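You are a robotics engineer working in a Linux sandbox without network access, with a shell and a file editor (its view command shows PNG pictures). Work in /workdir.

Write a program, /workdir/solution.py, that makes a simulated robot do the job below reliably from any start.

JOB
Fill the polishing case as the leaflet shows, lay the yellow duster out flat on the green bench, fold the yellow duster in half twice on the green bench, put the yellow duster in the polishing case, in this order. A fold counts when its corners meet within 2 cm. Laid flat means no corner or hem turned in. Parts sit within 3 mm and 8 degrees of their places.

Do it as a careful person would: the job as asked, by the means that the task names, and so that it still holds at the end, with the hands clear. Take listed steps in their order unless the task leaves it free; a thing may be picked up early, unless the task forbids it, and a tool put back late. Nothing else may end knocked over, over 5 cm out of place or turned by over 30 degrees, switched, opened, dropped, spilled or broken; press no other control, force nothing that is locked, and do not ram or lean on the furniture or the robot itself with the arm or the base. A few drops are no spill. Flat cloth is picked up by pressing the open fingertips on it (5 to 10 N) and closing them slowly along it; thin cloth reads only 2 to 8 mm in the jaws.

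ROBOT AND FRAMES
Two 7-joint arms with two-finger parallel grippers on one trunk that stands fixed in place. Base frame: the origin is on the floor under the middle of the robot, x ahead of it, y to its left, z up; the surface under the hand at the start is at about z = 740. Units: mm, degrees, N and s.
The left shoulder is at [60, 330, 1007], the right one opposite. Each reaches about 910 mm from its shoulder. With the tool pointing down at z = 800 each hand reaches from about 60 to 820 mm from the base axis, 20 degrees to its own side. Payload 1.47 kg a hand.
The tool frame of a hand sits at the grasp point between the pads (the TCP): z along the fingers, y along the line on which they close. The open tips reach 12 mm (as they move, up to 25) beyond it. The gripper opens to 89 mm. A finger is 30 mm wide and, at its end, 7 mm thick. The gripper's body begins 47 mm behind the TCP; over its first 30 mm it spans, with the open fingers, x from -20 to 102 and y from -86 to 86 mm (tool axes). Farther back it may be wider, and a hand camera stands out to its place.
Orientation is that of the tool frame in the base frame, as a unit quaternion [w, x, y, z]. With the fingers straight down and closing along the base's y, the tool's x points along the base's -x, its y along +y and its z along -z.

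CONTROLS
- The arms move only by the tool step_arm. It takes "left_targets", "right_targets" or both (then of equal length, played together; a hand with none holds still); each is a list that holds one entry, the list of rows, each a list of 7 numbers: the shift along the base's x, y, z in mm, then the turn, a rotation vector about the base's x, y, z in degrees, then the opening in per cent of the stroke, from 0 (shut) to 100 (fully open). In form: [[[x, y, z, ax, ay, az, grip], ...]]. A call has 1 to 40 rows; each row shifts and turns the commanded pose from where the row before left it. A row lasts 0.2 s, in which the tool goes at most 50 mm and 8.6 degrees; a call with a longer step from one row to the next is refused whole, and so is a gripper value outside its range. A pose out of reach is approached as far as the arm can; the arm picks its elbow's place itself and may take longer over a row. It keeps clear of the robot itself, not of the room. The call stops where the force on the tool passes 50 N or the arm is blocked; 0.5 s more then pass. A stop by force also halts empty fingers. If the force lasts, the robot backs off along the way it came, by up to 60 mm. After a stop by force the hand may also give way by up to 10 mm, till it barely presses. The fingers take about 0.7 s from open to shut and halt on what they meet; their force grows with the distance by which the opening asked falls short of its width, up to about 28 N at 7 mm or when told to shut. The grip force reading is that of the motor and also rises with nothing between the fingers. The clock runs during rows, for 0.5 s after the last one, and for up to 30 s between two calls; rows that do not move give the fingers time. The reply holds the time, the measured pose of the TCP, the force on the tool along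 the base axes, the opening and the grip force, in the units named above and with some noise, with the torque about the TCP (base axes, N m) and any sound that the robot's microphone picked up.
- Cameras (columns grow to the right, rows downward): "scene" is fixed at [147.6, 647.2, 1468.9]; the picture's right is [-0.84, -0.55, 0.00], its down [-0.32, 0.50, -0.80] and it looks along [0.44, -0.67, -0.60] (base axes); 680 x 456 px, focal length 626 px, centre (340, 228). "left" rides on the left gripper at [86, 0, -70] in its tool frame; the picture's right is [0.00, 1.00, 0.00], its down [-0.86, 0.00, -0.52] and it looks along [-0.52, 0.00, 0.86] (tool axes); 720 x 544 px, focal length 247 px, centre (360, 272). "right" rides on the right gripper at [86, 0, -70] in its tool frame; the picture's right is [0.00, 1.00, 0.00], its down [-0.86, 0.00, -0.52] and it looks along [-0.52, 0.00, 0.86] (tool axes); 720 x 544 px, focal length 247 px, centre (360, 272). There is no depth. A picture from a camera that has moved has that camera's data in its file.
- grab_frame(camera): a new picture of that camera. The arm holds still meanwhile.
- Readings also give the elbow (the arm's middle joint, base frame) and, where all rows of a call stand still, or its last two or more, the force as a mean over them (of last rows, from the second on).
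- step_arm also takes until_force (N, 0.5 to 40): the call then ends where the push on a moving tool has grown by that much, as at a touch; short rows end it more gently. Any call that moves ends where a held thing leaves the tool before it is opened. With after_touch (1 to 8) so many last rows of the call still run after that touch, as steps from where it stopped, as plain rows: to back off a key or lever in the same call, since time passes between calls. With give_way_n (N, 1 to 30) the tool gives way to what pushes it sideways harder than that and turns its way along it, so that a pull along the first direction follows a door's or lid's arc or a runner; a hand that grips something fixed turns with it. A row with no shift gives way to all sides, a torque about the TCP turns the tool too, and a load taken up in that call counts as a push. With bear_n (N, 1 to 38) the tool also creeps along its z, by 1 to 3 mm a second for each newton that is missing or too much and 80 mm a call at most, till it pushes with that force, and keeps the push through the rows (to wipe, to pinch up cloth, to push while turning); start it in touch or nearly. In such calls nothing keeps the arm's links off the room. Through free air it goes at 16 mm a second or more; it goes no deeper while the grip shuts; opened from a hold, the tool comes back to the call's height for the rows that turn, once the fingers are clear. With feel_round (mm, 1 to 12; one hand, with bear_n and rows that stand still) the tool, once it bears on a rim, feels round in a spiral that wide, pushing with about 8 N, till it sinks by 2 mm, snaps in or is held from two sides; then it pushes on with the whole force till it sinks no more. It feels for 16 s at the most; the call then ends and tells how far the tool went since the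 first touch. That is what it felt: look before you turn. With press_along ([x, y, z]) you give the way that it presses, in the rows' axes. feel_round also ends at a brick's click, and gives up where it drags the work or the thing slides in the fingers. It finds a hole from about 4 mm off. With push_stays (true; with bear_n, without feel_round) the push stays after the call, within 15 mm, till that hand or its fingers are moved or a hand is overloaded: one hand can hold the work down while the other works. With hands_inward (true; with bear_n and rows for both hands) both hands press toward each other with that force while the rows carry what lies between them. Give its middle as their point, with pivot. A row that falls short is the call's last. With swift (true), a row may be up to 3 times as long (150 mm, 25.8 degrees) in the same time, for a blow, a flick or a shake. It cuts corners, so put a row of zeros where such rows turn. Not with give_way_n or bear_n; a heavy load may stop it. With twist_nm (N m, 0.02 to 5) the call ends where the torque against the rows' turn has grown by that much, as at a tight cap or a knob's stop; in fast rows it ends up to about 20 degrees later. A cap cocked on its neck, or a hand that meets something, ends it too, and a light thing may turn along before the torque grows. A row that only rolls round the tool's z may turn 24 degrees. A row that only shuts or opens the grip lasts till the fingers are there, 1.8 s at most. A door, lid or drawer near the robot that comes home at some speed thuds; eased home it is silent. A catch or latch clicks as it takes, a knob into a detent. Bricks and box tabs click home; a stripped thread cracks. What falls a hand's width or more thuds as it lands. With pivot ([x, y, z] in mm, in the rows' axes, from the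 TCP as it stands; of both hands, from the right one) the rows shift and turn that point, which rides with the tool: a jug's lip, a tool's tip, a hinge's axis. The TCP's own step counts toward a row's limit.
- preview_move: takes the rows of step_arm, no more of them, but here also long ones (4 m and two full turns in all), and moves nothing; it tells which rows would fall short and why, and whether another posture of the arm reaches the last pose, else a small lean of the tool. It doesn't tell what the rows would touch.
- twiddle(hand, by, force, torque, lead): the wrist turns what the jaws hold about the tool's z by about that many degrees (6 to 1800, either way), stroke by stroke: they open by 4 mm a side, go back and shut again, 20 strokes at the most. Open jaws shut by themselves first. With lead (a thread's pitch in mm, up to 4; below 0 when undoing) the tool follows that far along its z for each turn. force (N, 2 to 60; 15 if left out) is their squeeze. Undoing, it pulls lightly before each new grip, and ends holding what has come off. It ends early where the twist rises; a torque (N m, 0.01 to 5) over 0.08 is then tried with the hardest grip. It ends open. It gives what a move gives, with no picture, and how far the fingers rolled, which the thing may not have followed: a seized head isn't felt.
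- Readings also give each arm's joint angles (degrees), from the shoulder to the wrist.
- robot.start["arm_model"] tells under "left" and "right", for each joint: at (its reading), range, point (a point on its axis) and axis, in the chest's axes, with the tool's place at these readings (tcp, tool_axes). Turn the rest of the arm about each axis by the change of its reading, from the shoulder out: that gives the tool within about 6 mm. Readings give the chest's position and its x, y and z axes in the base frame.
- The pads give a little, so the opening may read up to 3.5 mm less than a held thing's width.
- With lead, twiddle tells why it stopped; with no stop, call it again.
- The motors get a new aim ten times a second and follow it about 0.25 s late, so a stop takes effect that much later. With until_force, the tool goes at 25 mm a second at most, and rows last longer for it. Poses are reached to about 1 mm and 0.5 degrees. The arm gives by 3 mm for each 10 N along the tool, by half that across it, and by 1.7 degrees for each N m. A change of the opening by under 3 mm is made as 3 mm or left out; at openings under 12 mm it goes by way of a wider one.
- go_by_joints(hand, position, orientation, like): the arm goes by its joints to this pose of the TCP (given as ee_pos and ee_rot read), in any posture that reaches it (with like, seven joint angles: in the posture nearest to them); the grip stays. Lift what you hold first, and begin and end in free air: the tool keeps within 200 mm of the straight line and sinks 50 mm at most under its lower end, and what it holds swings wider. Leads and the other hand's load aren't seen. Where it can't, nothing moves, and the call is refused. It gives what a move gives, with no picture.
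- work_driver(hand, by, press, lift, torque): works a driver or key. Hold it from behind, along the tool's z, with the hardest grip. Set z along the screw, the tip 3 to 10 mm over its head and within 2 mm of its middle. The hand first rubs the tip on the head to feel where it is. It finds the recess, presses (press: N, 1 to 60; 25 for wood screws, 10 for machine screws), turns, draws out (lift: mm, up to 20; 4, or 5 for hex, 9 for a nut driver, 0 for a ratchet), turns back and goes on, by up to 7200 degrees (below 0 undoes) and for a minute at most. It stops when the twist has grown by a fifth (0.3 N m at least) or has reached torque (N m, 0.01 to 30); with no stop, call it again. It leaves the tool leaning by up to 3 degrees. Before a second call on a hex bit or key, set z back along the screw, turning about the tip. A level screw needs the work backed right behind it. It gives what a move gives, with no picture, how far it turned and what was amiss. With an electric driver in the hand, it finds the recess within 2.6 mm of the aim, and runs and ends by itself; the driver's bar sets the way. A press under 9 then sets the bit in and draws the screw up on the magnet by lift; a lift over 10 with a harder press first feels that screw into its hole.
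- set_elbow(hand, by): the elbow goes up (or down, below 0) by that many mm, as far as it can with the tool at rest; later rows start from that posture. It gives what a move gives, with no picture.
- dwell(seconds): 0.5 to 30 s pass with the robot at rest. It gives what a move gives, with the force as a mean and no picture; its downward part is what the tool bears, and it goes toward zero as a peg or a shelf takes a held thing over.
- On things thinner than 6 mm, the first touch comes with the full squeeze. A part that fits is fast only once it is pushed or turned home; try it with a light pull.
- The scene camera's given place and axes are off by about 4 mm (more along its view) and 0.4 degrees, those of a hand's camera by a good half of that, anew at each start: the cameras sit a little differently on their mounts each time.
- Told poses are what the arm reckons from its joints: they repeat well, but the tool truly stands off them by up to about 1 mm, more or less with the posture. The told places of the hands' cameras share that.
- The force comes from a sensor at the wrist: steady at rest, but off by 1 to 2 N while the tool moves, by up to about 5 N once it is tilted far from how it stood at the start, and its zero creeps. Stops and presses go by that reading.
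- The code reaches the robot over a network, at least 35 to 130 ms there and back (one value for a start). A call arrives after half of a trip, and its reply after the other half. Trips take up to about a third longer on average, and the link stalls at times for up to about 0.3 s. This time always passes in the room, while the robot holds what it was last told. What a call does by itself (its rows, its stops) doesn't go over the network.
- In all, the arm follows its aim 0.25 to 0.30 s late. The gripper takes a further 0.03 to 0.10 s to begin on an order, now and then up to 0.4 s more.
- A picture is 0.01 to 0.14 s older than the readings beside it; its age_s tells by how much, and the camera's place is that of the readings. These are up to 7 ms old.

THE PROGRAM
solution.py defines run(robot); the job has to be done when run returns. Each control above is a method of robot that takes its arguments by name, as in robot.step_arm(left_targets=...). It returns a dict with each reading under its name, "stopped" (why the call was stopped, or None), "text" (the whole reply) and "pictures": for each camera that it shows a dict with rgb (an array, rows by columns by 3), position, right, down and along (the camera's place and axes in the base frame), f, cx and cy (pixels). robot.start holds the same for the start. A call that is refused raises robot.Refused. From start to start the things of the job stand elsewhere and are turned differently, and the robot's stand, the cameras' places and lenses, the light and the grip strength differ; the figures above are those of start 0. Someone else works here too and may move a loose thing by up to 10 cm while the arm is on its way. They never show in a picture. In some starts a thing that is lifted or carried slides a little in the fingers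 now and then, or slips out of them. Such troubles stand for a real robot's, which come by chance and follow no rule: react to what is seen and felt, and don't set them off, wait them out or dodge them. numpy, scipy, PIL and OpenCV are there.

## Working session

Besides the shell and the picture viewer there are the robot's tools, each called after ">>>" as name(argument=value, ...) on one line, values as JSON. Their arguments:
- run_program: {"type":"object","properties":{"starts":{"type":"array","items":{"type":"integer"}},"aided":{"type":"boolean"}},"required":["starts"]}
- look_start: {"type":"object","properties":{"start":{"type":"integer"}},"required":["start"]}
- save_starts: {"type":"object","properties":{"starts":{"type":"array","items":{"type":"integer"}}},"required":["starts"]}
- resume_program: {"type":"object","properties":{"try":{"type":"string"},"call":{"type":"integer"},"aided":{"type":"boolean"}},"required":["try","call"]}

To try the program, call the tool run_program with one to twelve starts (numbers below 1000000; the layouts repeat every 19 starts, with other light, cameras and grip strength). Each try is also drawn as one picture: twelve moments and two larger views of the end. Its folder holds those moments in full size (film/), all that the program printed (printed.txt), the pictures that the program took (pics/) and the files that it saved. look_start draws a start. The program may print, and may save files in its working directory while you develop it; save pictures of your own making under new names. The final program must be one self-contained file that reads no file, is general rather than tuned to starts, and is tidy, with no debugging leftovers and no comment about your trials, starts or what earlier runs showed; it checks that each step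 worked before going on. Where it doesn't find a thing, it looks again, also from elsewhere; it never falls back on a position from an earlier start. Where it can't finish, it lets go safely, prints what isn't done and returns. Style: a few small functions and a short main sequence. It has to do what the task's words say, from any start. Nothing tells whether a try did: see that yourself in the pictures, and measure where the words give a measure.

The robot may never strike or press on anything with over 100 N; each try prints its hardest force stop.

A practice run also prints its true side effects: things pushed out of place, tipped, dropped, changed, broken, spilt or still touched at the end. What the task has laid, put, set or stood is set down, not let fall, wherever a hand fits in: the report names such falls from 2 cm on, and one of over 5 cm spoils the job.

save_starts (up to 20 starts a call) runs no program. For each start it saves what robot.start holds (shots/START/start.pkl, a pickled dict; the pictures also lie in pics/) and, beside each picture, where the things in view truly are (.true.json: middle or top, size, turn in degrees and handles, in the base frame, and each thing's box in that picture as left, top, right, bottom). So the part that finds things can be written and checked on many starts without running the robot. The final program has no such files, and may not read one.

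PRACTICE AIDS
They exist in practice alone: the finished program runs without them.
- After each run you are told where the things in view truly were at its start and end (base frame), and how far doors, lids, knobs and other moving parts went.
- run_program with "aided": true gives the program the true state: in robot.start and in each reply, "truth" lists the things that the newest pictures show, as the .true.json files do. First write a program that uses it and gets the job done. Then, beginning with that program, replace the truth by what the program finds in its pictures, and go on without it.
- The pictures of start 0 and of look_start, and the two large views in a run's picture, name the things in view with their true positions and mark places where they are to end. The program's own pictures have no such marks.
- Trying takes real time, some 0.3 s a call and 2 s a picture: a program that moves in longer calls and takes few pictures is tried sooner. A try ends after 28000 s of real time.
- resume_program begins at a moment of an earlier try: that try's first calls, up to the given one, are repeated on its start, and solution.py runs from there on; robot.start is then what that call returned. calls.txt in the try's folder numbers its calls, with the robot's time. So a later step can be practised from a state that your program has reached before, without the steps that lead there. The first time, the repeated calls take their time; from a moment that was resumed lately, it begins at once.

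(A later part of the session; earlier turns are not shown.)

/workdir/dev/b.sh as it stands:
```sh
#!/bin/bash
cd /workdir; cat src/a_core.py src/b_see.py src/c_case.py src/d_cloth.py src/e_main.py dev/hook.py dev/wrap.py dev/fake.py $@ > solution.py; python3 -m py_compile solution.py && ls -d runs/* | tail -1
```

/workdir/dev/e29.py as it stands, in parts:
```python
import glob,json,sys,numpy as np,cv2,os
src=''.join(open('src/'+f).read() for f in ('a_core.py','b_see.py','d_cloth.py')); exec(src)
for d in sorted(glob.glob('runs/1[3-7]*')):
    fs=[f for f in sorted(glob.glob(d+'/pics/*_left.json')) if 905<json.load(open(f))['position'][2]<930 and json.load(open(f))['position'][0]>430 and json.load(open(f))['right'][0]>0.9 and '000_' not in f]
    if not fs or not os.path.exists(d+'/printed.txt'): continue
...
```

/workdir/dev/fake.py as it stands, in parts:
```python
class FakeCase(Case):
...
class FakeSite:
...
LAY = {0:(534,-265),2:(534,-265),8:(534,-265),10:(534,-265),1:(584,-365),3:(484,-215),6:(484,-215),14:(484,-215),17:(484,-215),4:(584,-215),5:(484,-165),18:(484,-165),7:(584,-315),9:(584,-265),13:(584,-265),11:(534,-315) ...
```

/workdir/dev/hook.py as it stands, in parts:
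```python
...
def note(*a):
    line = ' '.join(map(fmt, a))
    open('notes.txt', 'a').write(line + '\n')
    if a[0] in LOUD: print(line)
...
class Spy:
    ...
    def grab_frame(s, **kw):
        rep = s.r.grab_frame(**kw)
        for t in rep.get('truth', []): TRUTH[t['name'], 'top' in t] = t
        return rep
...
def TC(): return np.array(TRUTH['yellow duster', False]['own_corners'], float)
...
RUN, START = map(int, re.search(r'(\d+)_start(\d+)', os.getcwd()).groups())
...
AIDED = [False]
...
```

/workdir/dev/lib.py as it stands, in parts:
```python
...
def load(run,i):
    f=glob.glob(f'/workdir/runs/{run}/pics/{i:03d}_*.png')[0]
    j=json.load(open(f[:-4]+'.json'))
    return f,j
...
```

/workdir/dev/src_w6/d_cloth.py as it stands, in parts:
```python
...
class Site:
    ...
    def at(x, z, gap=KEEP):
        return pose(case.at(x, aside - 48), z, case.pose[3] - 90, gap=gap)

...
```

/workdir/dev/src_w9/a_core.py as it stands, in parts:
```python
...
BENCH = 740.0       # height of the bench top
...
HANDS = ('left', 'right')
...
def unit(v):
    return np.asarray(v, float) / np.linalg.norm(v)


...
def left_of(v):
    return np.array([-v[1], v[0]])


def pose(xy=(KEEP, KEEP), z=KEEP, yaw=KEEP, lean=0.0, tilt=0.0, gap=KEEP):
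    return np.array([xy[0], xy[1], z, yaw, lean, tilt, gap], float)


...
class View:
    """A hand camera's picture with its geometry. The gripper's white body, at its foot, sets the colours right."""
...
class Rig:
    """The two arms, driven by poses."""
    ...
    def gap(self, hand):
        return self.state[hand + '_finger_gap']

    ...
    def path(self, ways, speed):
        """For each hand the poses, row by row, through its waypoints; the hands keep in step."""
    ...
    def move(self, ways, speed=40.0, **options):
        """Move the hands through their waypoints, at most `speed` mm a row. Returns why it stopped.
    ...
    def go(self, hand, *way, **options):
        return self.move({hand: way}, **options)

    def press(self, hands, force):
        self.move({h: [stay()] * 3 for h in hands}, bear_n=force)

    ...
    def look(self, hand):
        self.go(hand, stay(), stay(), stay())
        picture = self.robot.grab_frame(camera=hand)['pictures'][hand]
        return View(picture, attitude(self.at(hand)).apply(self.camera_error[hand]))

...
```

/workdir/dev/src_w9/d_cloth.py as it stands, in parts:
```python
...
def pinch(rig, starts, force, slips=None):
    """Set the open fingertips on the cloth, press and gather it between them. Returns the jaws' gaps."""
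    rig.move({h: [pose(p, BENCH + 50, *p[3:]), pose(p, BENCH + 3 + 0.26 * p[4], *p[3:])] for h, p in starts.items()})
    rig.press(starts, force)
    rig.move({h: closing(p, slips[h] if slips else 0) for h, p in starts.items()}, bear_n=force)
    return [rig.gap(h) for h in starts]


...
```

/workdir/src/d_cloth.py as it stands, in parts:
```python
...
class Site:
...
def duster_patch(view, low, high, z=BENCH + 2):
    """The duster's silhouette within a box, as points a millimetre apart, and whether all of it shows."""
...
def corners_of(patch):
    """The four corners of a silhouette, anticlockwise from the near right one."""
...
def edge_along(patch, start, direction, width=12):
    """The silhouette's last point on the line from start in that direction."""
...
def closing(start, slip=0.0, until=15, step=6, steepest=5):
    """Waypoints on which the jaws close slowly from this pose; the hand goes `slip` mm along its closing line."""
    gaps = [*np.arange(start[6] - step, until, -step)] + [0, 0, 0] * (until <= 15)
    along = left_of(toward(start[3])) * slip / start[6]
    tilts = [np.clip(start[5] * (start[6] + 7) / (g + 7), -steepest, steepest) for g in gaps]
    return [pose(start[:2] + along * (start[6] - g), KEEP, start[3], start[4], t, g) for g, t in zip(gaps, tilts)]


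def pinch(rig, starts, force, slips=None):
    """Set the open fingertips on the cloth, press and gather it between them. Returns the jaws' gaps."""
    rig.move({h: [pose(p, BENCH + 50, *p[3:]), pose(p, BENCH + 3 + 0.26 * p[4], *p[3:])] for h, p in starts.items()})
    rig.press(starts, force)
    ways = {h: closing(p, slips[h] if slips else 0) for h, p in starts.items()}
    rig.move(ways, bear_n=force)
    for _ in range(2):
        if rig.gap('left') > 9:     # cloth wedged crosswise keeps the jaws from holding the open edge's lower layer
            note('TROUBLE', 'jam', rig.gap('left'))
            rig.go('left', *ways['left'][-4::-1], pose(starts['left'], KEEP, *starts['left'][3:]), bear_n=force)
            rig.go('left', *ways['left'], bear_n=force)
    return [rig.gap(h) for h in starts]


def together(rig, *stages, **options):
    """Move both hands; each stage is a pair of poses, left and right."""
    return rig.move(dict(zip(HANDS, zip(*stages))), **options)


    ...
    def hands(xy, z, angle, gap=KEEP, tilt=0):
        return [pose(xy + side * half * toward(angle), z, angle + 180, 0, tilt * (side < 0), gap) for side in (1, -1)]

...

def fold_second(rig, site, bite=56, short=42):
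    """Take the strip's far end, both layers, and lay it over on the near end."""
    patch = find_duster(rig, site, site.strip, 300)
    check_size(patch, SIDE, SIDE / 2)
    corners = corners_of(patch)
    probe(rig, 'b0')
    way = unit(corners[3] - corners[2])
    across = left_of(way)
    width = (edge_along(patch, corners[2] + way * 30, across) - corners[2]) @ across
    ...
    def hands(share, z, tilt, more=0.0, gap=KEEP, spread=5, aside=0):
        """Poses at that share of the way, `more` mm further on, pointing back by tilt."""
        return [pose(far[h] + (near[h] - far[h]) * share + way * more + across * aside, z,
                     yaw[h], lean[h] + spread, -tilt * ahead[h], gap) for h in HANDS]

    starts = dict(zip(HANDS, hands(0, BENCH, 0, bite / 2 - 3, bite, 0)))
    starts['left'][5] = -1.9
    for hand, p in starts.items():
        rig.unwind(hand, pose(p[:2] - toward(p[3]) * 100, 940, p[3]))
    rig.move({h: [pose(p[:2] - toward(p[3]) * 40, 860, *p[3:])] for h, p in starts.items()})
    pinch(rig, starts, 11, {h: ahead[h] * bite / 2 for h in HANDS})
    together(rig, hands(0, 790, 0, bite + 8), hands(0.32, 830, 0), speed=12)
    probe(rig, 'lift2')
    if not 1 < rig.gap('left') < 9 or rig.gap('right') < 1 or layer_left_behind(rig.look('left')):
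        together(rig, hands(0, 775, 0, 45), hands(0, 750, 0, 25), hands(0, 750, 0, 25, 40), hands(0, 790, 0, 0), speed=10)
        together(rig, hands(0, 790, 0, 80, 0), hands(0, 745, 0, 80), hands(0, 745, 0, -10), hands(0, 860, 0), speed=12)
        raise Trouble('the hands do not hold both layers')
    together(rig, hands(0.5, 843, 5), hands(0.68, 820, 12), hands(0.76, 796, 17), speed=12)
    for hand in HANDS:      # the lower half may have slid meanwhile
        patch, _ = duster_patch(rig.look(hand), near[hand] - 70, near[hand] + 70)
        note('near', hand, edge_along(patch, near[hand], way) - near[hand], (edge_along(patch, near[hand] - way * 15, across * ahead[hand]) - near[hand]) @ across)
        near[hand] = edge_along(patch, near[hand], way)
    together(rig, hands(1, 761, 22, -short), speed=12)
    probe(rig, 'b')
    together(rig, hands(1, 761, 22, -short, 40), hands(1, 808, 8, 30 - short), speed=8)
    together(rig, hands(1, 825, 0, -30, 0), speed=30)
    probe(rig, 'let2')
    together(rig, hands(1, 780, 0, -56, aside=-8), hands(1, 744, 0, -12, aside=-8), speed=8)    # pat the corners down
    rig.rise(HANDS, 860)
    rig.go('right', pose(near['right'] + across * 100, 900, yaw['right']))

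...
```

```bash
cd /workdir; for d in runs/14[6-9]* runs/15[1-4]* runs/172* runs/175*; do [ -f $d/printed.txt ] || continue; l=$(grep -o "b \[\[.*" $d/printed.txt | tail -1 | sed -E 's/size.*fold2//' | cut -c1-130); [ -n "$l" ] && echo "${d:5} $l $(grep '^near' $d/notes.txt | tail -2 | cut -d' ' -f3- | tr '\n' ' ')"; done
```

```text
146_start57 b [[-4,1],[-3,1]]; [[8,-7,-1],[5,-1,7],[15,-7,19]];  spread 13 B1,T2,B2-T1 [[7,-11,-1],[4,0,4],[8,-5,5]] [-1.5, -0.2] -25.78 [9.3, 1.2] 1.96 
146_start58 b [[-10,-5],[-7,-3]]; [[7,-6,-1],[-3,2,3],[1,-4,3]];  spread 13 B1,T2,B2-T1 [[7,-6,-1],[-2,3,3],[1,-4,3]] [-7.8, -0.9] -20.20 [-4.7, -0.5] 21.87 
146_start59 b [[-7,-7],[-7,-7]]; [[9,-5,0],[1,4,10],[10,0,18]];  spread 16 B1,T2,B2-T1 [[8,-9,0],[1,5,3],[4,1,8]] [-5.3, -0.6] -18.77 [8.2, 1.0] 6.87 
146_start60 b [[8,4],[9,5]]; TROUBLE the left hand did not get there: out of reach [10.1, 1.1] -28.31 [10.2, 1.1] 14.51 
151_start1 b [[-6,-2],[-5,0]]; [[7,-5,-1],[-2,-5,2],[2,-8,3]];  spread 10 B1,T2,B2-T1 [[7,-6,-1],[-2,-5,2],[2,-8,3]] [-5.1, -0.6] -24.17 [-7.0, -0.8] 15.48 
152_start40 b [[5,1],[7,2]]; [[11,-3,0],[-5,-1,3],[-1,-2,4]];  spread 16 B1,T2,B2-T1 [[11,-3,0],[-5,-1,3],[-1,-2,4]] [5.2, 0.6] -26.81 [10.4, 1.3] 20.89 
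153_start62 b [[1,11],[1,8]]; [[10,-4,0],[-21,-4,2],[-12,-4,15]];  spread 32 B1,T2,B2-T1 [[10,-3,0],[-22,-3,2],[-17,-3,7]] [3.1, 0.7] -25.82 [-48.7, -10.8] 73.63 
153_start63 b [[-7,-6],[-5,-4]]; [[8,-4,0],[-9,1,8],[7,-3,18]];  spread 19 B1,T2,B2-T1 [[8,-5,0],[-10,1,4],[-2,-5,4]] [-3.6, -0.4] -19.20 [2.9, 0.3] 22.99 
153_start64 b [[6,-1],[8,1]]; [[8,-4,-1],[-9,2,1],[-4,1,2]];  spread 18 B1,T2,B2-T1 [[8,-5,-1],[-9,1,1],[-5,0,2]] [5.9, 0.6] -23.07 [13.0, 1.3] 17.74 
153_start69 b [[-12,-2],[-11,-1]]; [[9,-4,0],[12,-1,23],[23,-6,28]];  spread 12 B1,T2,B2-T1 [[9,-5,-1],[-2,-1,3],[3,-2,3]] [-9.0, -1.1] -23.19 [-3.8, -0.5] 18.61 
154_start61 b [[9,1],[9,1]]; [[9,-5,0],[3,-3,20],[13,-4,26]];  spread 15 B1,T2,B2-T1 [[9,-5,0],[-4,-1,5],[-1,-2,11]] [9.5, 0.8] -24.94 [7.1, 0.6] 19.85 
154_start65 b [[7,-2],[9,-1]]; [[9,-3,0],[-3,4,7],[1,0,9]];  spread 15 B1,T2,B2-T1 [[9,-3,0],[-4,4,3],[-1,0,4]] [8.6, 0.8] -23.90 [8.2, 0.8] 20.46 
154_start70 b [[-9,0],[-8,2]]; [[8,-3,0],[-4,-4,4],[2,-7,5]];  spread 13 B1,T2,B2-T1 [[8,-3,0],[-4,-3,4],[1,-7,4]] [-5.5, -0.7] -25.18 [-1.5, -0.2] 16.37 
154_start73 b [[6,2],[7,3]]; [[11,-5,0],[-3,-5,0],[20,-2,25]];  spread 14 B1,T2,B2-T1 [[10,-6,0],[-4,-3,0],[-1,-2,6]] [8.5, 0.9] -27.90 [8.4, 0.9] 8.64 
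154_start74 b [[0,2],[2,2]]; [[11,-6,0],[3,-8,9],[15,-10,10]];  spread 17 B1,T2,B2-T1 [[10,-10,-1],[2,-8,1],[13,-9,5]] [3.7, 0.4] -28.26 [14.8, 1.5] 0.49 
172_start201 b [[-2,0],[-2,1]]; [[7,-9,-1],[1,3,7],[17,-2,19]];  spread 17 B1,T2,B2-T1 [[5,-12,0],[1,4,5],[5,-1,9]] [-1.0, -0.1] -21.19 [7.9, 0.9] 6.01 
172_start204 b [[0,-8],[0,-9]]; [[10,-9,-1],[3,-2,6],[10,-3,10]];  spread 16 B1,T2,B2-T1 [[9,-13,-1],[2,-2,2],[9,-2,2]] [3.2, 0.4] -15.96 [19.1, 2.5] 0.37 
172_start77 b [[-9,-3],[-8,-4]]; [[11,-4,0],[8,1,3],[29,4,15]];  spread 28 B1,T2,B2-T1 [[10,-6,0],[7,0,2],[27,3,8]] [-7.6, -0.8] -21.52 [-2.8, -0.3] 14.48 
172_start83 b [[7,2],[7,3]]; [[9,-5,0],[-1,1,9],[10,2,21]];  spread 13 B1,T2,B2-T1 [[9,-5,0],[-1,2,4],[3,3,4]] [7.5, 0.8] -23.29 [13.6, 1.5] 21.89 
172_start84 b [[4,1],[5,2]]; [[9,-3,-1],[-2,1,2],[8,1,18]];  spread 12 B1,T2,B2-T1 [[10,-2,0],[-2,-1,3],[3,-1,3]] [5.6, 0.5] -26.28 [8.3, 0.7] 24.31 
172_start88 b [[4,-3],[6,-3]]; [[9,-5,0],[4,-1,19],[9,-3,20]];  spread 14 B1,T2,B2-T1 [[9,-6,-1],[-4,-1,1],[-2,0,2]] [3.2, 0.4] -20.39 [17.2, 2.0] -0.94 
172_start94 b [[8,-2],[9,-2]]; [[10,-4,-1],[0,10,4],[3,6,4]];  spread 18 B1,T2,B2-T1 [[10,-3,-1],[-1,11,4],[2,6,4]] [8.9, 0.7] -20.80 [12.2, 1.0] 26.26 
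175_start77 b [[2,-10],[5,-9]]; [[12,-4,-1],[3,12,9],[8,12,10]];  spread 22 B1,T2,B2-T1 [[12,-6,-1],[4,13,6],[8,14,6]] [1.5, 0.2] -18.19 [9.4, 1.4] 13.91 
```

```bash
cd /workdir; cat > dev/e30.py <<'E'
import cv2,glob,json,sys,numpy as np
ims=[]
for r in sys.argv[1:]:
    r=r.replace('_','_start')
    fs=[f for f in sorted(glob.glob(f'runs/{r}/pics/*_right.json')) if 860<json.load(open(f))['position'][2]<900 and json.load(open(f))['right'][0]<-0.8 and '000_' not in f and json.load(open(f))['position'][1]>-220]
    f=fs[-1][:-4]+'png'; im=np.ascontiguousarray(cv2.imread(f)[100:440,160:560]); cv2.putText(im,r+' '+f[-13:-10],(5,14),0,0.5,(0,0,255),1); ims.append(im)
while len(ims)%3: ims.append(ims[0]*0)
cv2.imwrite('dev/a.png',np.vstack([np.hstack(ims[i:i+3]) for i in range(0,len(ims),3)]))
E
python3 dev/e30.py 153_62 172_204 172_88 172_84 154_74 151_1
```

```text
(no output)
```

View /workdir/dev/a.png

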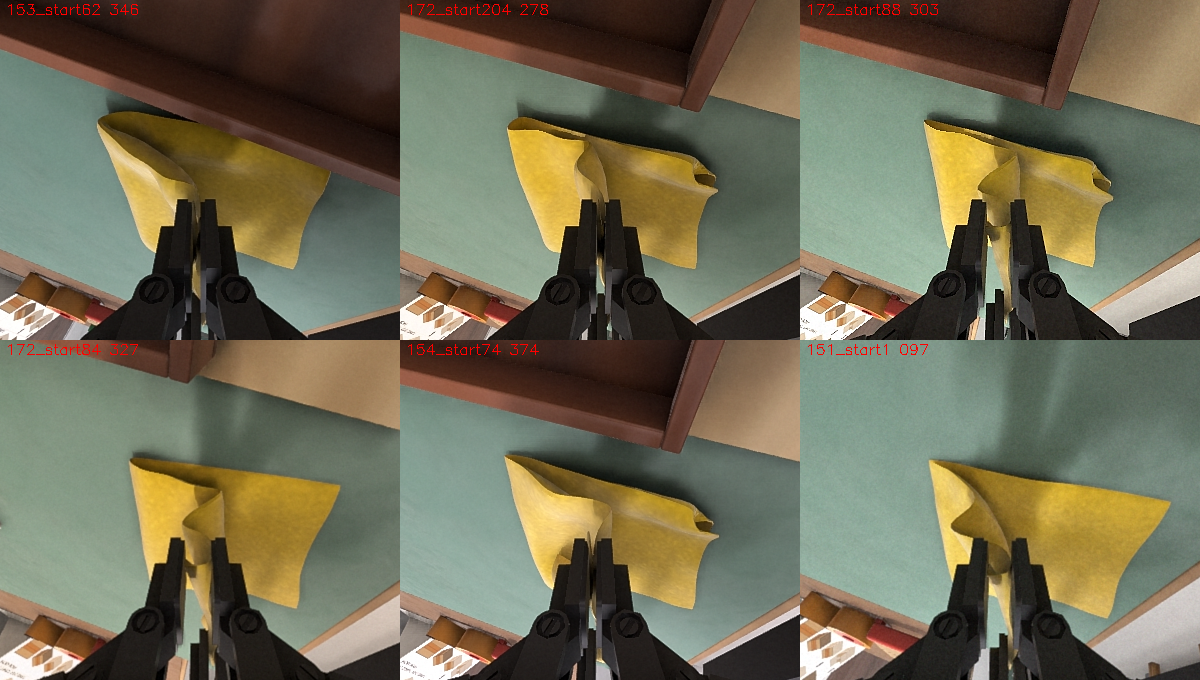

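```bash
cd /workdir; for d in runs/13[4-9]* runs/14* runs/15[1-4]* runs/172* runs/175*; do [ -f $d/printed.txt ] || continue; tr '\n' ' ' < $d/printed.txt | grep -oE "far \(-?[0-9]+, -?[0-9]+\) len [0-9]+ +(TROUBLE jam [0-9.]+ )*pinch [0-9.]+ [0-9.]+; lift2 [0-9.]+" | sed "s|$| ${d:5}|"; done | sort -t'(' -k2 -n
```

```text
far (1, -5) len 302 pinch 6.5 4.9; lift2 4.9 145_start1
far (1, -6) len 302 pinch 3.9 2.3; lift2 2.3 140_start26
far (3, 0) len 301 pinch 5.9 3.9; lift2 5.5 175_start77
far (3, 5) len 301 pinch 6.4 3.6; lift2 4.8 153_start62
far (4, -5) len 302 pinch 4.4 3.2; lift2 4.4 140_start54
far (5, -4) len 303 pinch 5.9 11.5; lift2 4.5 154_start70
far (5, -5) len 301 pinch 6.2 4.7; lift2 3.9 172_start201
far (5, -6) len 302 pinch 6.4 3.5; lift2 3.8 146_start57
far (6, -2) len 302 pinch 6.7 4.0; lift2 6.1 153_start64
far (6, -3) len 301 pinch 6.5 3.0; lift2 5.3 146_start58
far (6, -3) len 303 pinch 6.5 4.7; lift2 5.9 152_start40
far (6, -3) len 303 pinch 6.5 4.7; lift2 6.5 134_start40
far (6, -5) len 302 pinch 6.4 11.2; lift2 4.8 172_start88
far (6, -5) len 303 pinch 4.9 10.6; lift2 4.9 151_start1
far (6, -5) len 303 pinch 6.1 2.3; lift2 4.6 139_start1
far (6, -5) len 303 pinch 6.1 2.7; lift2 4.6 145_start1
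far (6, -5) len 303 pinch 6.5 2.7; lift2 4.6 141_start1
far (6, -5) len 303 pinch 6.5 3.0; lift2 4.6 134_start1
far (6, -5) len 303 pinch 6.8 3.4; lift2 4.2 137_start1
far (7, -1) len 303 pinch 5.2 4.4; lift2 4.8 172_start83
far (7, -4) len 301 pinch 4.8 3.1; lift2 4.5 153_start69
far (7, -4) len 301 pinch 4.8 4.0; lift2 4.5 146_start60
far (7, -4) len 302 pinch 4.9 4.9; lift2 4.3 134_start4
far (7, -4) len 302 pinch 6.5 12.4; lift2 5.7 172_start84
far (7, -4) len 302 pinch 6.5 2.3; lift2 5.9 138_start4
far (7, -4) len 303 pinch 6.8 2.7; lift2 4.3 172_start94
far (7, -5) len 303 pinch 6.0 4.8; lift2 4.5 146_start59
far (7, -6) len 301 pinch 6.2 3.9; lift2 4.7 172_start204
far (7, -7) len 300 pinch 4.4 12.0; lift2 4.0 153_start63
far (7, 0) len 300 pinch 6.2 7.0; lift2 5.9 140_start47
far (8, -3) len 303 pinch 7.0 4.5; lift2 6.7 154_start61
far (8, -4) len 301 pinch 6.6 3.1; lift2 4.9 154_start65
far (9, -5) len 300 pinch 6.5 4.3; lift2 5.9 154_start73
far (10, -1) len 301 pinch 12.2 4.3; lift2 12.2 154_start74
far (10, -6) len 303 pinch 3.2 12.8; lift2 2.8 134_start54
far (11, -1) len 302 TROUBLE jam 12.90 TROUBLE jam 12.90 pinch 11.3 5.1; lift2 10.9 175_start77
far (11, -1) len 302 pinch 12.9 7.4; lift2 12.9 172_start77
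far (16, -2) len 294 pinch 4.0 6.4; lift2 2.8 153_start62
```

```bash
cd /workdir; cat > dev/e31.py <<'E'
import glob,json,sys,re,numpy as np,cv2,os
src=''.join(open('src/'+f).read() for f in ('a_core.py','b_see.py','d_cloth.py')); exec(src)
rows=[]
for d in sorted(glob.glob('runs/1[3-7]*')):
    if not os.path.exists(d+'/printed.txt'): continue
    t=open(d+'/printed.txt').read()
    m=re.search(r'size \[([\d.]+), ([\d.]+)\] [\d.]+ fold1 bottom-top near \((-?\d+), (-?\d+)\) far \((-?\d+), (-?\d+)\) len (\d+)',t)
    if not m: continue
    fs=[f for f in sorted(glob.glob(d+'/pics/*_left.json')) if abs(json.load(open(f))['position'][2]-1040)<4 and '000_' not in f]
    for f in fs:
        j=json.load(open(f)); j['rgb']=cv2.imread(f[:-4]+'png')[...,::-1]
        patch,whole=duster_patch(View(j),(250,-150),(800,450))
        if patch is None or not 40000<len(patch)<56000: continue
        c=corners_of(patch); way=unit(c[3]-c[2]); ac=left_of(way)
        L=[(edge_along(patch,c[3]+ac*l,way)-edge_along(patch,c[2]+ac*l,-way))@way for l in (25,75,125)]
        rows.append((int(m[5]),int(m[3]),int(m[7]),np.round(L,1),m[2],d[5:],f[-13:-10])); break
for r in sorted(rows,key=lambda r:r[0]): print(*r)
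E
python3 dev/e31.py
```

```text
1 1 302 [303.1 300.1 307.5] 317.0 140_start26 111
3 5 303 [305.8 298.5 307.4] 320.0 133_start40 075
3 3 302 [306.8 300.2 309.3] 319.0 133_start54 077
4 5 302 [307.  301.5 308.1] 321.0 140_start54 076
5 6 302 [307.  296.4 309.8] 323.0 146_start57 306
5 7 303 [310.5 299.3 309. ] 326.0 154_start70 300
5 5 301 [307.3 297.  311. ] 322.0 172_start201 251
6 5 303 [307.9 297.1 306.3] 322.0 134_start1 077
6 8 303 [308.8 298.4 307.2] 325.0 134_start40 065
6 5 303 [307.7 296.6 305.7] 322.0 137_start1 078
6 5 303 [307.8 296.7 305.7] 322.0 139_start1 079
6 5 303 [307.8 296.8 305.9] 321.0 141_start1 079
6 5 303 [307.7 296.7 305.7] 322.0 145_start1 079
6 4 301 [304.5 294.9 303.4] 318.0 146_start58 309
6 5 303 [307.7 296.7 305.7] 322.0 151_start1 079
6 8 303 [309.  298.5 307.2] 325.0 152_start40 066
6 5 302 [309.5 299.2 307.4] 324.0 153_start64 288
6 6 302 [304.8 293.3 308. ] 321.0 172_start88 286
7 6 302 [307.3 299.3 306.4] 317.0 132_start54 292
7 6 302 [306.2 297.  310.4] 322.0 134_start4 098
7 6 302 [306.5 296.5 309.8] 322.0 138_start4 099
7 7 300 [303.5 296.  306.5] 311.0 140_start47 108
7 8 303 [307.8 295.5 309.1] 323.0 146_start59 345
7 6 301 [307.2 298.4 307.3] 325.0 146_start60 271
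7 6 300 [309.9 297.6 304.6] 318.0 153_start63 410
7 7 301 [310.3 299.2 307.2] 322.0 153_start69 280
7 10 301 [309.2 298.9 311. ] 326.0 172_start204 261
7 8 303 [311.9 300.6 308. ] 324.0 172_start83 260
7 8 302 [305.9 295.5 305.1] 321.0 172_start84 310
7 9 303 [307.2 295.5 304.2] 320.0 172_start94 288
8 9 304 [308.1 295.4 300.4] 316.0 146_start61 276
8 8 303 [308.1 295.3 302.9] 322.0 154_start61 257
8 7 301 [305.  296.  304.7] 323.0 154_start65 318
9 26 301 [308.6 297.3 307.5] 324.0 132_start40 257
9 9 300 [311.2 299.2 307.9] 327.0 154_start73 269
10 9 303 [313.3 301.1 302.8] 316.0 134_start54 076
10 9 301 [311.4 300.  312.1] 326.0 154_start74 357
11 11 302 [305.6 294.2 303.8] 318.0 172_start77 289
11 11 302 [305.6 294.4 304.1] 319.0 175_start77 290
16 16 303 [316.7 303.7 307. ] 327.0 133_start4 076
16 10 294 [306.5 295.6 311.2] 318.0 153_start62 305
```

```bash
cd /workdir; python3 - <<'E'
p='src/d_cloth.py'; s=open(p).read()
old=s[s.index("    ways = {h: closing("):s.index("    return [rig.gap(h) for h in starts]")]
s=s.replace(old,"    rig.move({h: closing(p, slips[h] if slips else 0) for h, p in starts.items()}, bear_n=force)\n")
s=s.replace("""    pinch(rig, starts, 11, {h: ahead[h] * bite / 2 for h in HANDS})
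""","""    slips = {h: ahead[h] * bite / 2 for h in HANDS}
    if pinch(rig, starts, 11, slips)[0] > 9:    # a short upper layer wedges the jaws: undo that and take more of it
        rig.go('left', *closing(starts['left'], slips['left'])[-4::-1], bear_n=11)
        pinch(rig, {'left': starts['left'] + np.pad(6 * way, (0, 5))}, 11, slips)
""")
old=s[s.index("    for hand in HANDS:      # the lower half may"):s.index("    together(rig, hands(1, 761, 22, -short), speed=12)")]
new="""    seen = {h: duster_patch(rig.look(h), near[h] - 70, near[h] + 70)[0] for h in HANDS}     # the lower half may have slid
    sideways = (edge_along(seen['left'], near['left'] - way * 15, -across) - near['left']) @ across + lanes['left']
    for hand in HANDS:
        onward = (edge_along(seen[hand], near[hand], way) - near[hand]) @ way
        note('near', hand, onward, sideways)
        near[hand] += way * np.clip(onward, -20, 20) + across * np.clip(sideways, -12, 12)
"""
s=s.replace(old,new)
s=s.replace("short=42","short=43")
open(p,'w').write(s)
E
dev/b.sh dev/x_2.py; for r in 154_start74 153_start62 140_start26 134_start54; do t=$(grep " fold_first" runs/$r/joints.txt | tail -1 | cut -d' ' -f1); echo $r $t; awk -v t=$t '$2>t-1 && $2<t+1' runs/$r/calls.txt; done
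```

```text
runs/175_start77
154_start74 512
310 512.5 s step_arm
153_start62 408
261 408.2 s step_arm
140_start26 168
83 167.6 s step_arm
134_start54 115
56 114.8 s step_arm
```

>>> resume_program(try="172_start77", call=245, aided=true)

```text
start 77: the program ran to its end; ended at 443 s after 34 calls; force stops 0; side effects: none; picture: runs/176_start77/film.png
truly, at the start (base frame, mm): white compound bar middle [390.0, -189.0, 771.0], turned -172.0 degrees; red compound bar middle [431.0, -245.0, 783.0], turned -28.0 degrees; blue compound bar middle [379.0, -531.0, 771.0], turned -52.0 degrees; hard buffing wheel middle [423.0, -460.0, 762.0], turned -90.0 degrees; yellow duster middle [714.0, 233.0, 753.0], its own corners [[601.0, 157.0, 741.0], [819.0, 162.0, 741.0], [814.0, 319.0, 741.0], [613.0, 317.0, 741.0]], 40% lying open; green bench top [745.0, -292.0, 740.0], turned -90.0 degrees; polishing case top [584.0, -317.0, 758.0], turned -90.0 degrees; polishing board middle [542.0, -365.0, 746.0], turned -90.0 degrees; polishing case middle [584.0, -365.0, 779.0], turned -90.0 degrees; polishing leaflet middle [878.0, -342.0, 873.0], turned -88.0 degrees
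truly, at the end (base frame, mm): red compound bar middle [564.0, -457.0, 805.0], turned -88.0 degrees; blue compound bar middle [604.0, -455.0, 805.0], turned -88.0 degrees; hard buffing wheel middle [662.0, -454.0, 784.0], turned -65.0 degrees; yellow duster middle [434.0, 8.0, 744.0], its own corners [[354.0, 77.0, 741.0], [366.0, 69.0, 741.0], [366.0, 74.0, 750.0], [364.0, 68.0, 750.0]], 27% lying open; green bench top [745.0, -292.0, 740.0], turned -90.0 degrees; polishing case top [595.0, -310.0, 758.0], turned -88.0 degrees; polishing board middle [556.0, -358.0, 746.0], turned -88.0 degrees; polishing case middle [597.0, -358.0, 779.0], turned -88.0 degrees
size [158.0, 319.0] 0.99 fold1 bottom-top near (11, -2) far (11, -1) len 302
pinch 13.7 7.4; pinch 2.3 7.4; lift2 2.3 4.7 [[-1,16,-2],[0,11,14]]; b [[-11,-6],[-11,-5]]; [[11,-3,0],[16,-14,11],[16,-4,14]]; size [157.0, 160.0] 1.02 fold2 spread 16 B1,T2,B2-T1 [[12,-8,0],[10,-9,9],[12,-3,9]]
```

>>> resume_program(try="154_start74", call=310, aided=true)

```text
start 74: the program ran to its end; ended at 562 s after 34 calls; force stops 0; side effects: none; picture: runs/177_start74/film.png
truly, at the start (base frame, mm): white compound bar middle [335.0, -95.0, 783.0], turned 59.0 degrees; red compound bar middle [330.0, -11.0, 751.0], turned 177.0 degrees; blue compound bar middle [351.0, -226.0, 783.0], turned -88.0 degrees; hard buffing wheel middle [325.0, -162.0, 762.0], turned -70.0 degrees; yellow duster middle [648.0, 306.0, 753.0], its own corners [[543.0, 219.0, 741.0], [759.0, 245.0, 741.0], [740.0, 401.0, 741.0], [540.0, 379.0, 741.0]], 40% lying open; green bench top [645.0, -142.0, 740.0], turned -90.0 degrees; polishing case top [484.0, -167.0, 758.0], turned -90.0 degrees; polishing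 case middle [484.0, -215.0, 779.0], turned -90.0 degrees; polishing board middle [442.0, -215.0, 746.0], turned -90.0 degrees; polishing leaflet middle [744.0, -188.0, 873.0], turned -88.0 degrees
truly, at the end (base frame, mm): white compound bar middle [408.0, -313.0, 805.0], turned 90.0 degrees; red compound bar middle [448.0, -313.0, 805.0], turned 90.0 degrees; blue compound bar middle [488.0, -313.0, 805.0], turned -90.0 degrees; hard buffing wheel middle [546.0, -313.0, 784.0], turned -102.0 degrees; yellow duster middle [373.0, 53.0, 745.0], its own corners [[295.0, 126.0, 742.0], [304.0, 117.0, 741.0], [301.0, 115.0, 750.0], [300.0, 110.0, 750.0]], 27% lying open; green bench top [645.0, -142.0, 740.0], turned -90.0 degrees; polishing case top [484.0, -167.0, 758.0], turned -90.0 degrees; polishing board middle [442.0, -215.0, 746.0], turned -90.0 degrees; polishing case middle [484.0, -215.0, 779.0], turned -90.0 degrees; polishing leaflet middle [751.0, -192.0, 873.0], turned -89.0 degrees
size [161.0, 324.0] 1.03 fold1 bottom-top near (9, -6) far (10, -1) len 301
pinch 13.3 4.0; pinch 9.4 4.0; lift2 2.9 3.6 [[0,12,-1],[1,1,16]]; b [[-9,-1],[-9,-3]]; [[9,-7,0],[18,-22,15],[34,-11,24]]; size [157.0, 169.0] 1.09 fold2 spread 19 B1,T2,B2-T1 [[9,-9,-1],[5,-16,8],[6,-11,8]]
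```

>>> resume_program(try="153_start62", call=261, aided=true)

```text
start 62: the program ran to its end; ended at 446 s after 30 calls; force stops 0; side effects: none; picture: runs/178_start62/film.png
truly, at the start (base frame, mm): white compound bar middle [340.0, -250.0, 783.0], turned -78.0 degrees; red compound bar middle [324.0, -108.0, 783.0], turned -90.0 degrees; blue compound bar middle [334.0, -201.0, 783.0], turned -146.0 degrees; hard buffing wheel middle [298.0, -312.0, 762.0], turned 99.0 degrees; yellow duster middle [607.0, 356.0, 753.0], its own corners [[511.0, 260.0, 741.0], [724.0, 306.0, 741.0], [690.0, 459.0, 741.0], [493.0, 420.0, 741.0]], 40% lying open; green bench top [645.0, -92.0, 740.0], turned -90.0 degrees; polishing case top [484.0, -117.0, 758.0], turned -90.0 degrees; polishing case middle [484.0, -165.0, 779.0], turned -90.0 degrees; polishing board middle [442.0, -165.0, 746.0], turned -90.0 degrees; polishing leaflet middle [756.0, -65.0, 873.0], turned -88.0 degrees
truly, at the end (base frame, mm): white compound bar middle [408.0, -262.0, 805.0], turned -90.0 degrees; red compound bar middle [448.0, -262.0, 805.0], turned -90.0 degrees; blue compound bar middle [488.0, -262.0, 805.0], turned -90.0 degrees; hard buffing wheel middle [546.0, -262.0, 784.0], turned 94.0 degrees; yellow duster middle [383.0, 103.0, 744.0], its own corners [[289.0, 159.0, 741.0], [307.0, 161.0, 741.0], [299.0, 149.0, 745.0], [296.0, 145.0, 744.0]], 28% lying open; green bench top [645.0, -92.0, 740.0], turned -90.0 degrees; polishing case top [484.0, -117.0, 758.0], turned -90.0 degrees; polishing board middle [442.0, -165.0, 746.0], turned -90.0 degrees; polishing case middle [484.0, -165.0, 779.0], turned -90.0 degrees; polishing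 leaflet middle [756.0, -65.0, 873.0], turned -88.0 degrees
size [162.0, 319.0] 1.01 fold1 bottom-top near (10, -4) far (16, -2) len 294
pinch 4.0 4.0; lift2 2.8 3.6 [[-1,25,-1],[0,15,37]]; b [[-22,-10],[-15,-4]]; [[17,3,0],[7,-14,3],[10,-9,4]]; size [157.0, 161.0] 1.06 fold2 spread 20 B1,T2,B2-T1 [[18,2,0],[7,-14,3],[10,-10,4]]
```

>>> resume_program(try="140_start26", call=83, aided=true)

```text
start 26: the program ran to its end; ended at 210 s after 24 calls; force stops 0; side effects: none; picture: runs/179_start26/film.png
truly, at the start (base frame, mm): white compound bar middle [397.0, -202.0, 783.0], turned 176.0 degrees; red compound bar middle [410.0, -279.0, 783.0], turned -64.0 degrees; blue compound bar middle [393.0, -362.0, 783.0], turned -172.0 degrees; hard buffing wheel middle [398.0, -419.0, 762.0], turned -7.0 degrees; yellow duster middle [734.0, 222.0, 753.0], its own corners [[621.0, 147.0, 741.0], [839.0, 150.0, 741.0], [836.0, 307.0, 741.0], [635.0, 307.0, 741.0]], 39% lying open; green bench top [745.0, -242.0, 740.0], turned -90.0 degrees; polishing case top [584.0, -267.0, 758.0], turned -90.0 degrees; polishing board middle [542.0, -315.0, 746.0], turned -90.0 degrees; polishing case middle [584.0, -315.0, 779.0], turned -90.0 degrees
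truly, at the end (base frame, mm): white compound bar middle [397.0, -202.0, 783.0], turned 176.0 degrees; red compound bar middle [410.0, -279.0, 783.0], turned -64.0 degrees; blue compound bar middle [393.0, -362.0, 783.0], turned -172.0 degrees; hard buffing wheel middle [398.0, -419.0, 762.0], turned -7.0 degrees; yellow duster middle [572.0, 45.0, 742.0], its own corners [[422.0, 122.0, 741.0], [406.0, 83.0, 741.0], [700.0, 121.0, 741.0], [719.0, 121.0, 741.0]], 54% lying open; green bench top [745.0, -242.0, 740.0], turned -90.0 degrees; polishing case top [584.0, -267.0, 758.0], turned -90.0 degrees; polishing leaflet middle [872.0, -292.0, 873.0], turned -103.0 degrees; polishing board middle [542.0, -315.0, 746.0], turned -90.0 degrees; polishing case middle [584.0, -315.0, 779.0], turned -90.0 degrees
size [159.0, 317.0] 1.02 fold1 bottom-top near (1, -10) far (1, -6) len 302
pinch 2.3 2.8; lift2 2.3 2.3 [[70,4,-29],[-2,23,0]]; TROUBLE the hands do not hold both layers
TROUBLE the right hand did not get there: out of reach
TROUBLE the right hand did not get there: out of reach [[420, 399, 999, 270, 0, 0, 89], [688, -35, 944, 97, 14, 0, 89]] ['ow 1 (row 1: joint 4 at its end (1 is at the shoulder); short by 8.0 mm and 0.0 degrees)']
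```

>>> resume_program(try="134_start54", call=56, aided=true)

```text
start 54: the program ran to its end; ended at 159 s after 34 calls; force stops 0; side effects: none; picture: runs/180_start54/film.png
truly, at the start (base frame, mm): white compound bar middle [254.0, -163.0, 783.0], turned -33.0 degrees; red compound bar middle [274.0, -208.0, 783.0], turned -90.0 degrees; blue compound bar middle [259.0, -423.0, 783.0], turned -118.0 degrees; hard buffing wheel middle [269.0, -290.0, 762.0], turned 18.0 degrees; yellow duster middle [614.0, 292.0, 753.0], its own corners [[521.0, 194.0, 741.0], [732.0, 246.0, 741.0], [694.0, 398.0, 741.0], [498.0, 352.0, 741.0]], 40% lying open; green bench top [595.0, -192.0, 740.0], turned -90.0 degrees; polishing case top [434.0, -217.0, 758.0], turned -90.0 degrees; polishing case middle [434.0, -265.0, 779.0], turned -90.0 degrees; polishing board middle [392.0, -265.0, 746.0], turned -90.0 degrees; polishing leaflet middle [685.0, -280.0, 873.0], turned -97.0 degrees
truly, at the end (base frame, mm): white compound bar middle [254.0, -163.0, 783.0], turned -33.0 degrees; red compound bar middle [274.0, -208.0, 783.0], turned -90.0 degrees; blue compound bar middle [259.0, -423.0, 783.0], turned -118.0 degrees; hard buffing wheel middle [269.0, -290.0, 762.0], turned 18.0 degrees; yellow duster middle [363.0, 14.0, 744.0], its own corners [[287.0, 80.0, 741.0], [297.0, 75.0, 741.0], [284.0, 66.0, 747.0], [285.0, 73.0, 754.0]], 28% lying open; green bench top [595.0, -192.0, 740.0], turned -90.0 degrees; polishing case top [434.0, -217.0, 758.0], turned -90.0 degrees; polishing board middle [392.0, -265.0, 746.0], turned -90.0 degrees; polishing case middle [434.0, -265.0, 779.0], turned -90.0 degrees; polishing leaflet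 middle [685.0, -280.0, 873.0], turned -97.0 degrees
size [160.0, 316.0] 1.03 fold1 bottom-top near (9, -7) far (10, -6) len 303
pinch 13.2 3.6; pinch 2.8 3.6; lift2 2.8 3.6 [[-1,12,-1],[0,9,12]]; b [[9,-4],[9,-3]]; [[10,-5,0],[6,-11,16],[0,-16,12]]; size [158.0, 167.0] 1.1 fold2 spread 18 B1,T2,B2-T1 [[10,-5,0],[-2,-7,13],[-3,-14,6]]
```

```bash
cd /workdir; sed -i 's/bite=56, short=43/bite=58.5, short=45/' src/d_cloth.py; dev/b.sh dev/x_2.py
```

```text
runs/180_start54
```

>>> resume_program(try="154_start74", call=310, aided=true)

```text
start 74: the program ran to its end; ended at 564 s after 34 calls; force stops 0; side effects: none; picture: runs/181_start74/film.png
truly, at the start (base frame, mm): white compound bar middle [335.0, -95.0, 783.0], turned 59.0 degrees; red compound bar middle [330.0, -11.0, 751.0], turned 177.0 degrees; blue compound bar middle [351.0, -226.0, 783.0], turned -88.0 degrees; hard buffing wheel middle [325.0, -162.0, 762.0], turned -70.0 degrees; yellow duster middle [648.0, 306.0, 753.0], its own corners [[543.0, 219.0, 741.0], [759.0, 245.0, 741.0], [740.0, 401.0, 741.0], [540.0, 379.0, 741.0]], 40% lying open; green bench top [645.0, -142.0, 740.0], turned -90.0 degrees; polishing case top [484.0, -167.0, 758.0], turned -90.0 degrees; polishing case middle [484.0, -215.0, 779.0], turned -90.0 degrees; polishing board middle [442.0, -215.0, 746.0], turned -90.0 degrees; polishing leaflet middle [744.0, -188.0, 873.0], turned -88.0 degrees
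truly, at the end (base frame, mm): white compound bar middle [408.0, -313.0, 805.0], turned 90.0 degrees; red compound bar middle [448.0, -313.0, 805.0], turned 90.0 degrees; blue compound bar middle [488.0, -313.0, 805.0], turned -90.0 degrees; hard buffing wheel middle [546.0, -313.0, 784.0], turned -102.0 degrees; yellow duster middle [387.0, 50.0, 745.0], its own corners [[315.0, 131.0, 742.0], [323.0, 122.0, 741.0], [331.0, 120.0, 744.0], [319.0, 120.0, 743.0]], 28% lying open; green bench top [645.0, -142.0, 740.0], turned -90.0 degrees; polishing case top [484.0, -167.0, 758.0], turned -90.0 degrees; polishing board middle [442.0, -215.0, 746.0], turned -90.0 degrees; polishing case middle [484.0, -215.0, 779.0], turned -90.0 degrees; polishing leaflet middle [750.0, -192.0, 873.0], turned -89.0 degrees
size [162.0, 324.0] 1.04 fold1 bottom-top near (9, -6) far (10, -1) len 301
pinch 13.7 7.6; pinch 11.9 7.6; lift2 3.2 3.2 [[0,14,-2],[1,-5,31]]; b [[5,2],[5,2]]; [[10,-8,0],[6,-14,8],[36,-6,21]]; size [162.0, 165.0] 1.09 fold2 spread 20 B1,T2,B2-T1 [[8,-9,-1],[4,-11,1],[16,-11,2]]
```

>>> resume_program(try="172_start77", call=245, aided=true)

```text
start 77: the program ran to its end; ended at 444 s after 34 calls; force stops 0; side effects: none; picture: runs/182_start77/film.png
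truly, at the start (base frame, mm): white compound bar middle [390.0, -189.0, 771.0], turned -172.0 degrees; red compound bar middle [431.0, -245.0, 783.0], turned -28.0 degrees; blue compound bar middle [379.0, -531.0, 771.0], turned -52.0 degrees; hard buffing wheel middle [423.0, -460.0, 762.0], turned -90.0 degrees; yellow duster middle [714.0, 233.0, 753.0], its own corners [[601.0, 157.0, 741.0], [819.0, 162.0, 741.0], [814.0, 319.0, 741.0], [613.0, 317.0, 741.0]], 40% lying open; green bench top [745.0, -292.0, 740.0], turned -90.0 degrees; polishing case top [584.0, -317.0, 758.0], turned -90.0 degrees; polishing board middle [542.0, -365.0, 746.0], turned -90.0 degrees; polishing case middle [584.0, -365.0, 779.0], turned -90.0 degrees; polishing leaflet middle [878.0, -342.0, 873.0], turned -88.0 degrees
truly, at the end (base frame, mm): red compound bar middle [564.0, -457.0, 805.0], turned -88.0 degrees; blue compound bar middle [604.0, -455.0, 805.0], turned -88.0 degrees; hard buffing wheel middle [662.0, -454.0, 784.0], turned -65.0 degrees; yellow duster middle [448.0, 1.0, 745.0], its own corners [[366.0, 75.0, 741.0], [375.0, 66.0, 741.0], [438.0, 64.0, 745.0], [421.0, 63.0, 759.0]], 27% lying open; green bench top [745.0, -292.0, 740.0], turned -90.0 degrees; polishing case top [595.0, -310.0, 758.0], turned -88.0 degrees; polishing board middle [556.0, -358.0, 746.0], turned -88.0 degrees; polishing case middle [597.0, -358.0, 779.0], turned -88.0 degrees
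size [158.0, 319.0] 0.99 fold1 bottom-top near (11, -2) far (11, -1) len 302
pinch 13.3 7.4; pinch 9.8 7.4; lift2 2.7 2.7 [[-1,17,-2],[0,11,12]]; b [[-5,-11],[-6,-13]]; [[9,-5,0],[60,-7,18],[70,-3,4]]; size [156.0, 160.0] 0.99 fold2 spread 73 B1,T2,B2-T1 [[9,-9,0],[55,-12,18],[72,-11,4]]
```

>>> resume_program(try="134_start54", call=56, aided=true)

```text
start 54: the program ran to its end; ended at 164 s after 34 calls; force stops 0; side effects: none; picture: runs/183_start54/film.png
truly, at the start (base frame, mm): white compound bar middle [254.0, -163.0, 783.0], turned -33.0 degrees; red compound bar middle [274.0, -208.0, 783.0], turned -90.0 degrees; blue compound bar middle [259.0, -423.0, 783.0], turned -118.0 degrees; hard buffing wheel middle [269.0, -290.0, 762.0], turned 18.0 degrees; yellow duster middle [614.0, 292.0, 753.0], its own corners [[521.0, 194.0, 741.0], [732.0, 246.0, 741.0], [694.0, 398.0, 741.0], [498.0, 352.0, 741.0]], 40% lying open; green bench top [595.0, -192.0, 740.0], turned -90.0 degrees; polishing case top [434.0, -217.0, 758.0], turned -90.0 degrees; polishing case middle [434.0, -265.0, 779.0], turned -90.0 degrees; polishing board middle [392.0, -265.0, 746.0], turned -90.0 degrees; polishing leaflet middle [685.0, -280.0, 873.0], turned -97.0 degrees
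truly, at the end (base frame, mm): white compound bar middle [254.0, -163.0, 783.0], turned -33.0 degrees; red compound bar middle [274.0, -208.0, 783.0], turned -90.0 degrees; blue compound bar middle [259.0, -423.0, 783.0], turned -118.0 degrees; hard buffing wheel middle [269.0, -290.0, 762.0], turned 18.0 degrees; yellow duster middle [358.0, 10.0, 744.0], its own corners [[281.0, 76.0, 741.0], [293.0, 72.0, 741.0], [294.0, 65.0, 761.0], [285.0, 59.0, 755.0]], 27% lying open; green bench top [595.0, -192.0, 740.0], turned -90.0 degrees; polishing case top [434.0, -217.0, 758.0], turned -90.0 degrees; polishing board middle [392.0, -265.0, 746.0], turned -90.0 degrees; polishing case middle [434.0, -265.0, 779.0], turned -90.0 degrees; polishing leaflet middle [685.0, -280.0, 873.0], turned -97.0 degrees
size [160.0, 317.0] 1.04 fold1 bottom-top near (9, -7) far (10, -6) len 303
pinch 12.8 2.8; pinch 11.6 2.8; lift2 2.8 2.8 [[-1,18,-5],[-1,14,9]]; b [[7,-5],[8,-3]]; [[12,-4,0],[5,-19,14],[26,-9,20]]; size [156.0, 166.0] 1.06 fold2 spread 26 B1,T2,B2-T1 [[12,-4,0],[4,-17,14],[13,-11,20]]
```

>>> resume_program(try="134_start1", call=56, aided=true)

```text
start 1: the program ran to its end; ended at 160 s after 30 calls; force stops 0; side effects: none; picture: runs/184_start1/film.png
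truly, at the start (base frame, mm): white compound bar middle [390.0, -189.0, 771.0], turned -172.0 degrees; red compound bar middle [431.0, -245.0, 783.0], turned -28.0 degrees; blue compound bar middle [379.0, -531.0, 771.0], turned -52.0 degrees; hard buffing wheel middle [423.0, -460.0, 762.0], turned -90.0 degrees; yellow duster middle [714.0, 233.0, 753.0], its own corners [[601.0, 157.0, 741.0], [819.0, 162.0, 741.0], [814.0, 319.0, 741.0], [613.0, 317.0, 741.0]], 40% lying open; green bench top [745.0, -292.0, 740.0], turned -90.0 degrees; polishing case top [584.0, -318.0, 758.0], turned -90.0 degrees; polishing case middle [584.0, -365.0, 779.0], turned -90.0 degrees; polishing board middle [542.0, -365.0, 746.0], turned -90.0 degrees
truly, at the end (base frame, mm): white compound bar middle [390.0, -189.0, 771.0], turned -172.0 degrees; red compound bar middle [431.0, -245.0, 783.0], turned -28.0 degrees; blue compound bar middle [379.0, -531.0, 771.0], turned -52.0 degrees; hard buffing wheel middle [423.0, -460.0, 762.0], turned -90.0 degrees; yellow duster middle [447.0, 15.0, 744.0], its own corners [[358.0, 76.0, 742.0], [366.0, 72.0, 741.0], [371.0, 63.0, 745.0], [365.0, 73.0, 746.0]], 28% lying open; green bench top [745.0, -292.0, 740.0], turned -90.0 degrees; polishing case top [584.0, -318.0, 758.0], turned -90.0 degrees; polishing board middle [542.0, -365.0, 746.0], turned -90.0 degrees; polishing case middle [584.0, -365.0, 779.0], turned -90.0 degrees
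truly, parts that move: brown carton right bottom flap turns from 90 (shut) to 0 (open) degrees: -0 at the start, -0 to -0 on the way, -0 at the end
size [161.0, 321.0] 1.03 fold1 bottom-top near (5, -8) far (6, -5) len 303
pinch 4.9 3.0; lift2 4.9 2.3 [[-1,20,-2],[-1,26,3]]; b [[-13,-7],[-11,-5]]; [[8,-5,-1],[6,-4,4],[13,-15,3]]; size [159.0, 162.0] 1.05 fold2 spread 19 B1,T2,B2-T1 [[8,-4,-1],[7,-3,4],[13,-13,3]]
```

>>> resume_program(try="134_start40", call=47, aided=true)

```text
start 40: the program ran to its end; ended at 148 s after 30 calls; force stops 0; side effects: none; picture: runs/185_start40/film.png
truly, at the start (base frame, mm): white compound bar middle [389.0, -290.0, 783.0], turned 0.0 degrees; red compound bar middle [366.0, -218.0, 783.0], turned 150.0 degrees; blue compound bar middle [371.0, -341.0, 783.0], turned 42.0 degrees; hard buffing wheel middle [327.0, -404.0, 758.0], turned 8.0 degrees; yellow duster middle [691.0, 271.0, 753.0], its own corners [[583.0, 189.0, 741.0], [800.0, 207.0, 741.0], [787.0, 363.0, 741.0], [585.0, 349.0, 741.0]], 39% lying open; green bench top [695.0, -192.0, 740.0], turned -90.0 degrees; polishing case top [534.0, -218.0, 758.0], turned -90.0 degrees; polishing case middle [534.0, -265.0, 779.0], turned -90.0 degrees; polishing board middle [492.0, -265.0, 746.0], turned -90.0 degrees
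truly, at the end (base frame, mm): white compound bar middle [389.0, -290.0, 783.0], turned 0.0 degrees; red compound bar middle [366.0, -218.0, 783.0], turned 150.0 degrees; blue compound bar middle [371.0, -341.0, 783.0], turned 42.0 degrees; hard buffing wheel middle [327.0, -404.0, 758.0], turned 8.0 degrees; yellow duster middle [427.0, 25.0, 744.0], its own corners [[339.0, 83.0, 741.0], [349.0, 80.0, 741.0], [351.0, 86.0, 744.0], [345.0, 86.0, 744.0]], 28% lying open; green bench top [695.0, -192.0, 740.0], turned -90.0 degrees; polishing case top [534.0, -218.0, 758.0], turned -90.0 degrees; polishing board middle [492.0, -265.0, 746.0], turned -90.0 degrees; polishing case middle [534.0, -265.0, 779.0], turned -90.0 degrees; polishing leaflet middle [838.0, -98.0, 873.0], turned -75.0 degrees
size [162.0, 324.0] 1.04 fold1 bottom-top near (8, -5) far (6, -3) len 303
pinch 5.9 4.3; lift2 5.3 4.0 [[-1,21,-3],[-1,23,2]]; b [[4,1],[6,2]]; [[10,-3,-1],[6,2,2],[12,3,2]]; size [160.0, 164.0] 1.06 fold2 spread 13 B1,T2,B2-T1 [[10,-3,0],[6,3,3],[12,3,3]]
```

```bash
cd /workdir; sed -i 's/bite=58.5, short=45/bite=56, short=43/' src/d_cloth.py; cat > dev/x_w.py <<'E'
class Done(Exception): pass
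def pinch(rig, starts, force, slips=None):
    rig.move({h: [pose(p, BENCH + 50, *p[3:]), pose(p, BENCH + 3 + 0.26 * p[4], *p[3:])] for h, p in starts.items()})
    rig.press(starts, force); rig.robot.grab_frame(camera='left')
    ways = {h: closing(p, slips[h] if slips else 0) for h, p in starts.items()}
    for a, b in ((0, 2), (2, 3), (3, 4), (4, 5), (5, 20)):
        rig.move({h: w[a:b] for h, w in ways.items()}, bear_n=force); rig.robot.grab_frame(camera='left')
        print('%.1f' % rig.gap('left'), (TC()[2:] - rig.at('left')[:3]).round().astype(int).tolist(), end='; ')
    raise Done
def run(robot):
    rig = Rig(Spy(robot)); AIDED[0] = 'truth' in robot.start
    case = FakeCase(*LAY[START % 19]); site = FakeSite(case)
    try: fold_second(rig, site)
    except Done: pass
E
dev/b.sh dev/x_w.py
```

```text
runs/185_start40
```

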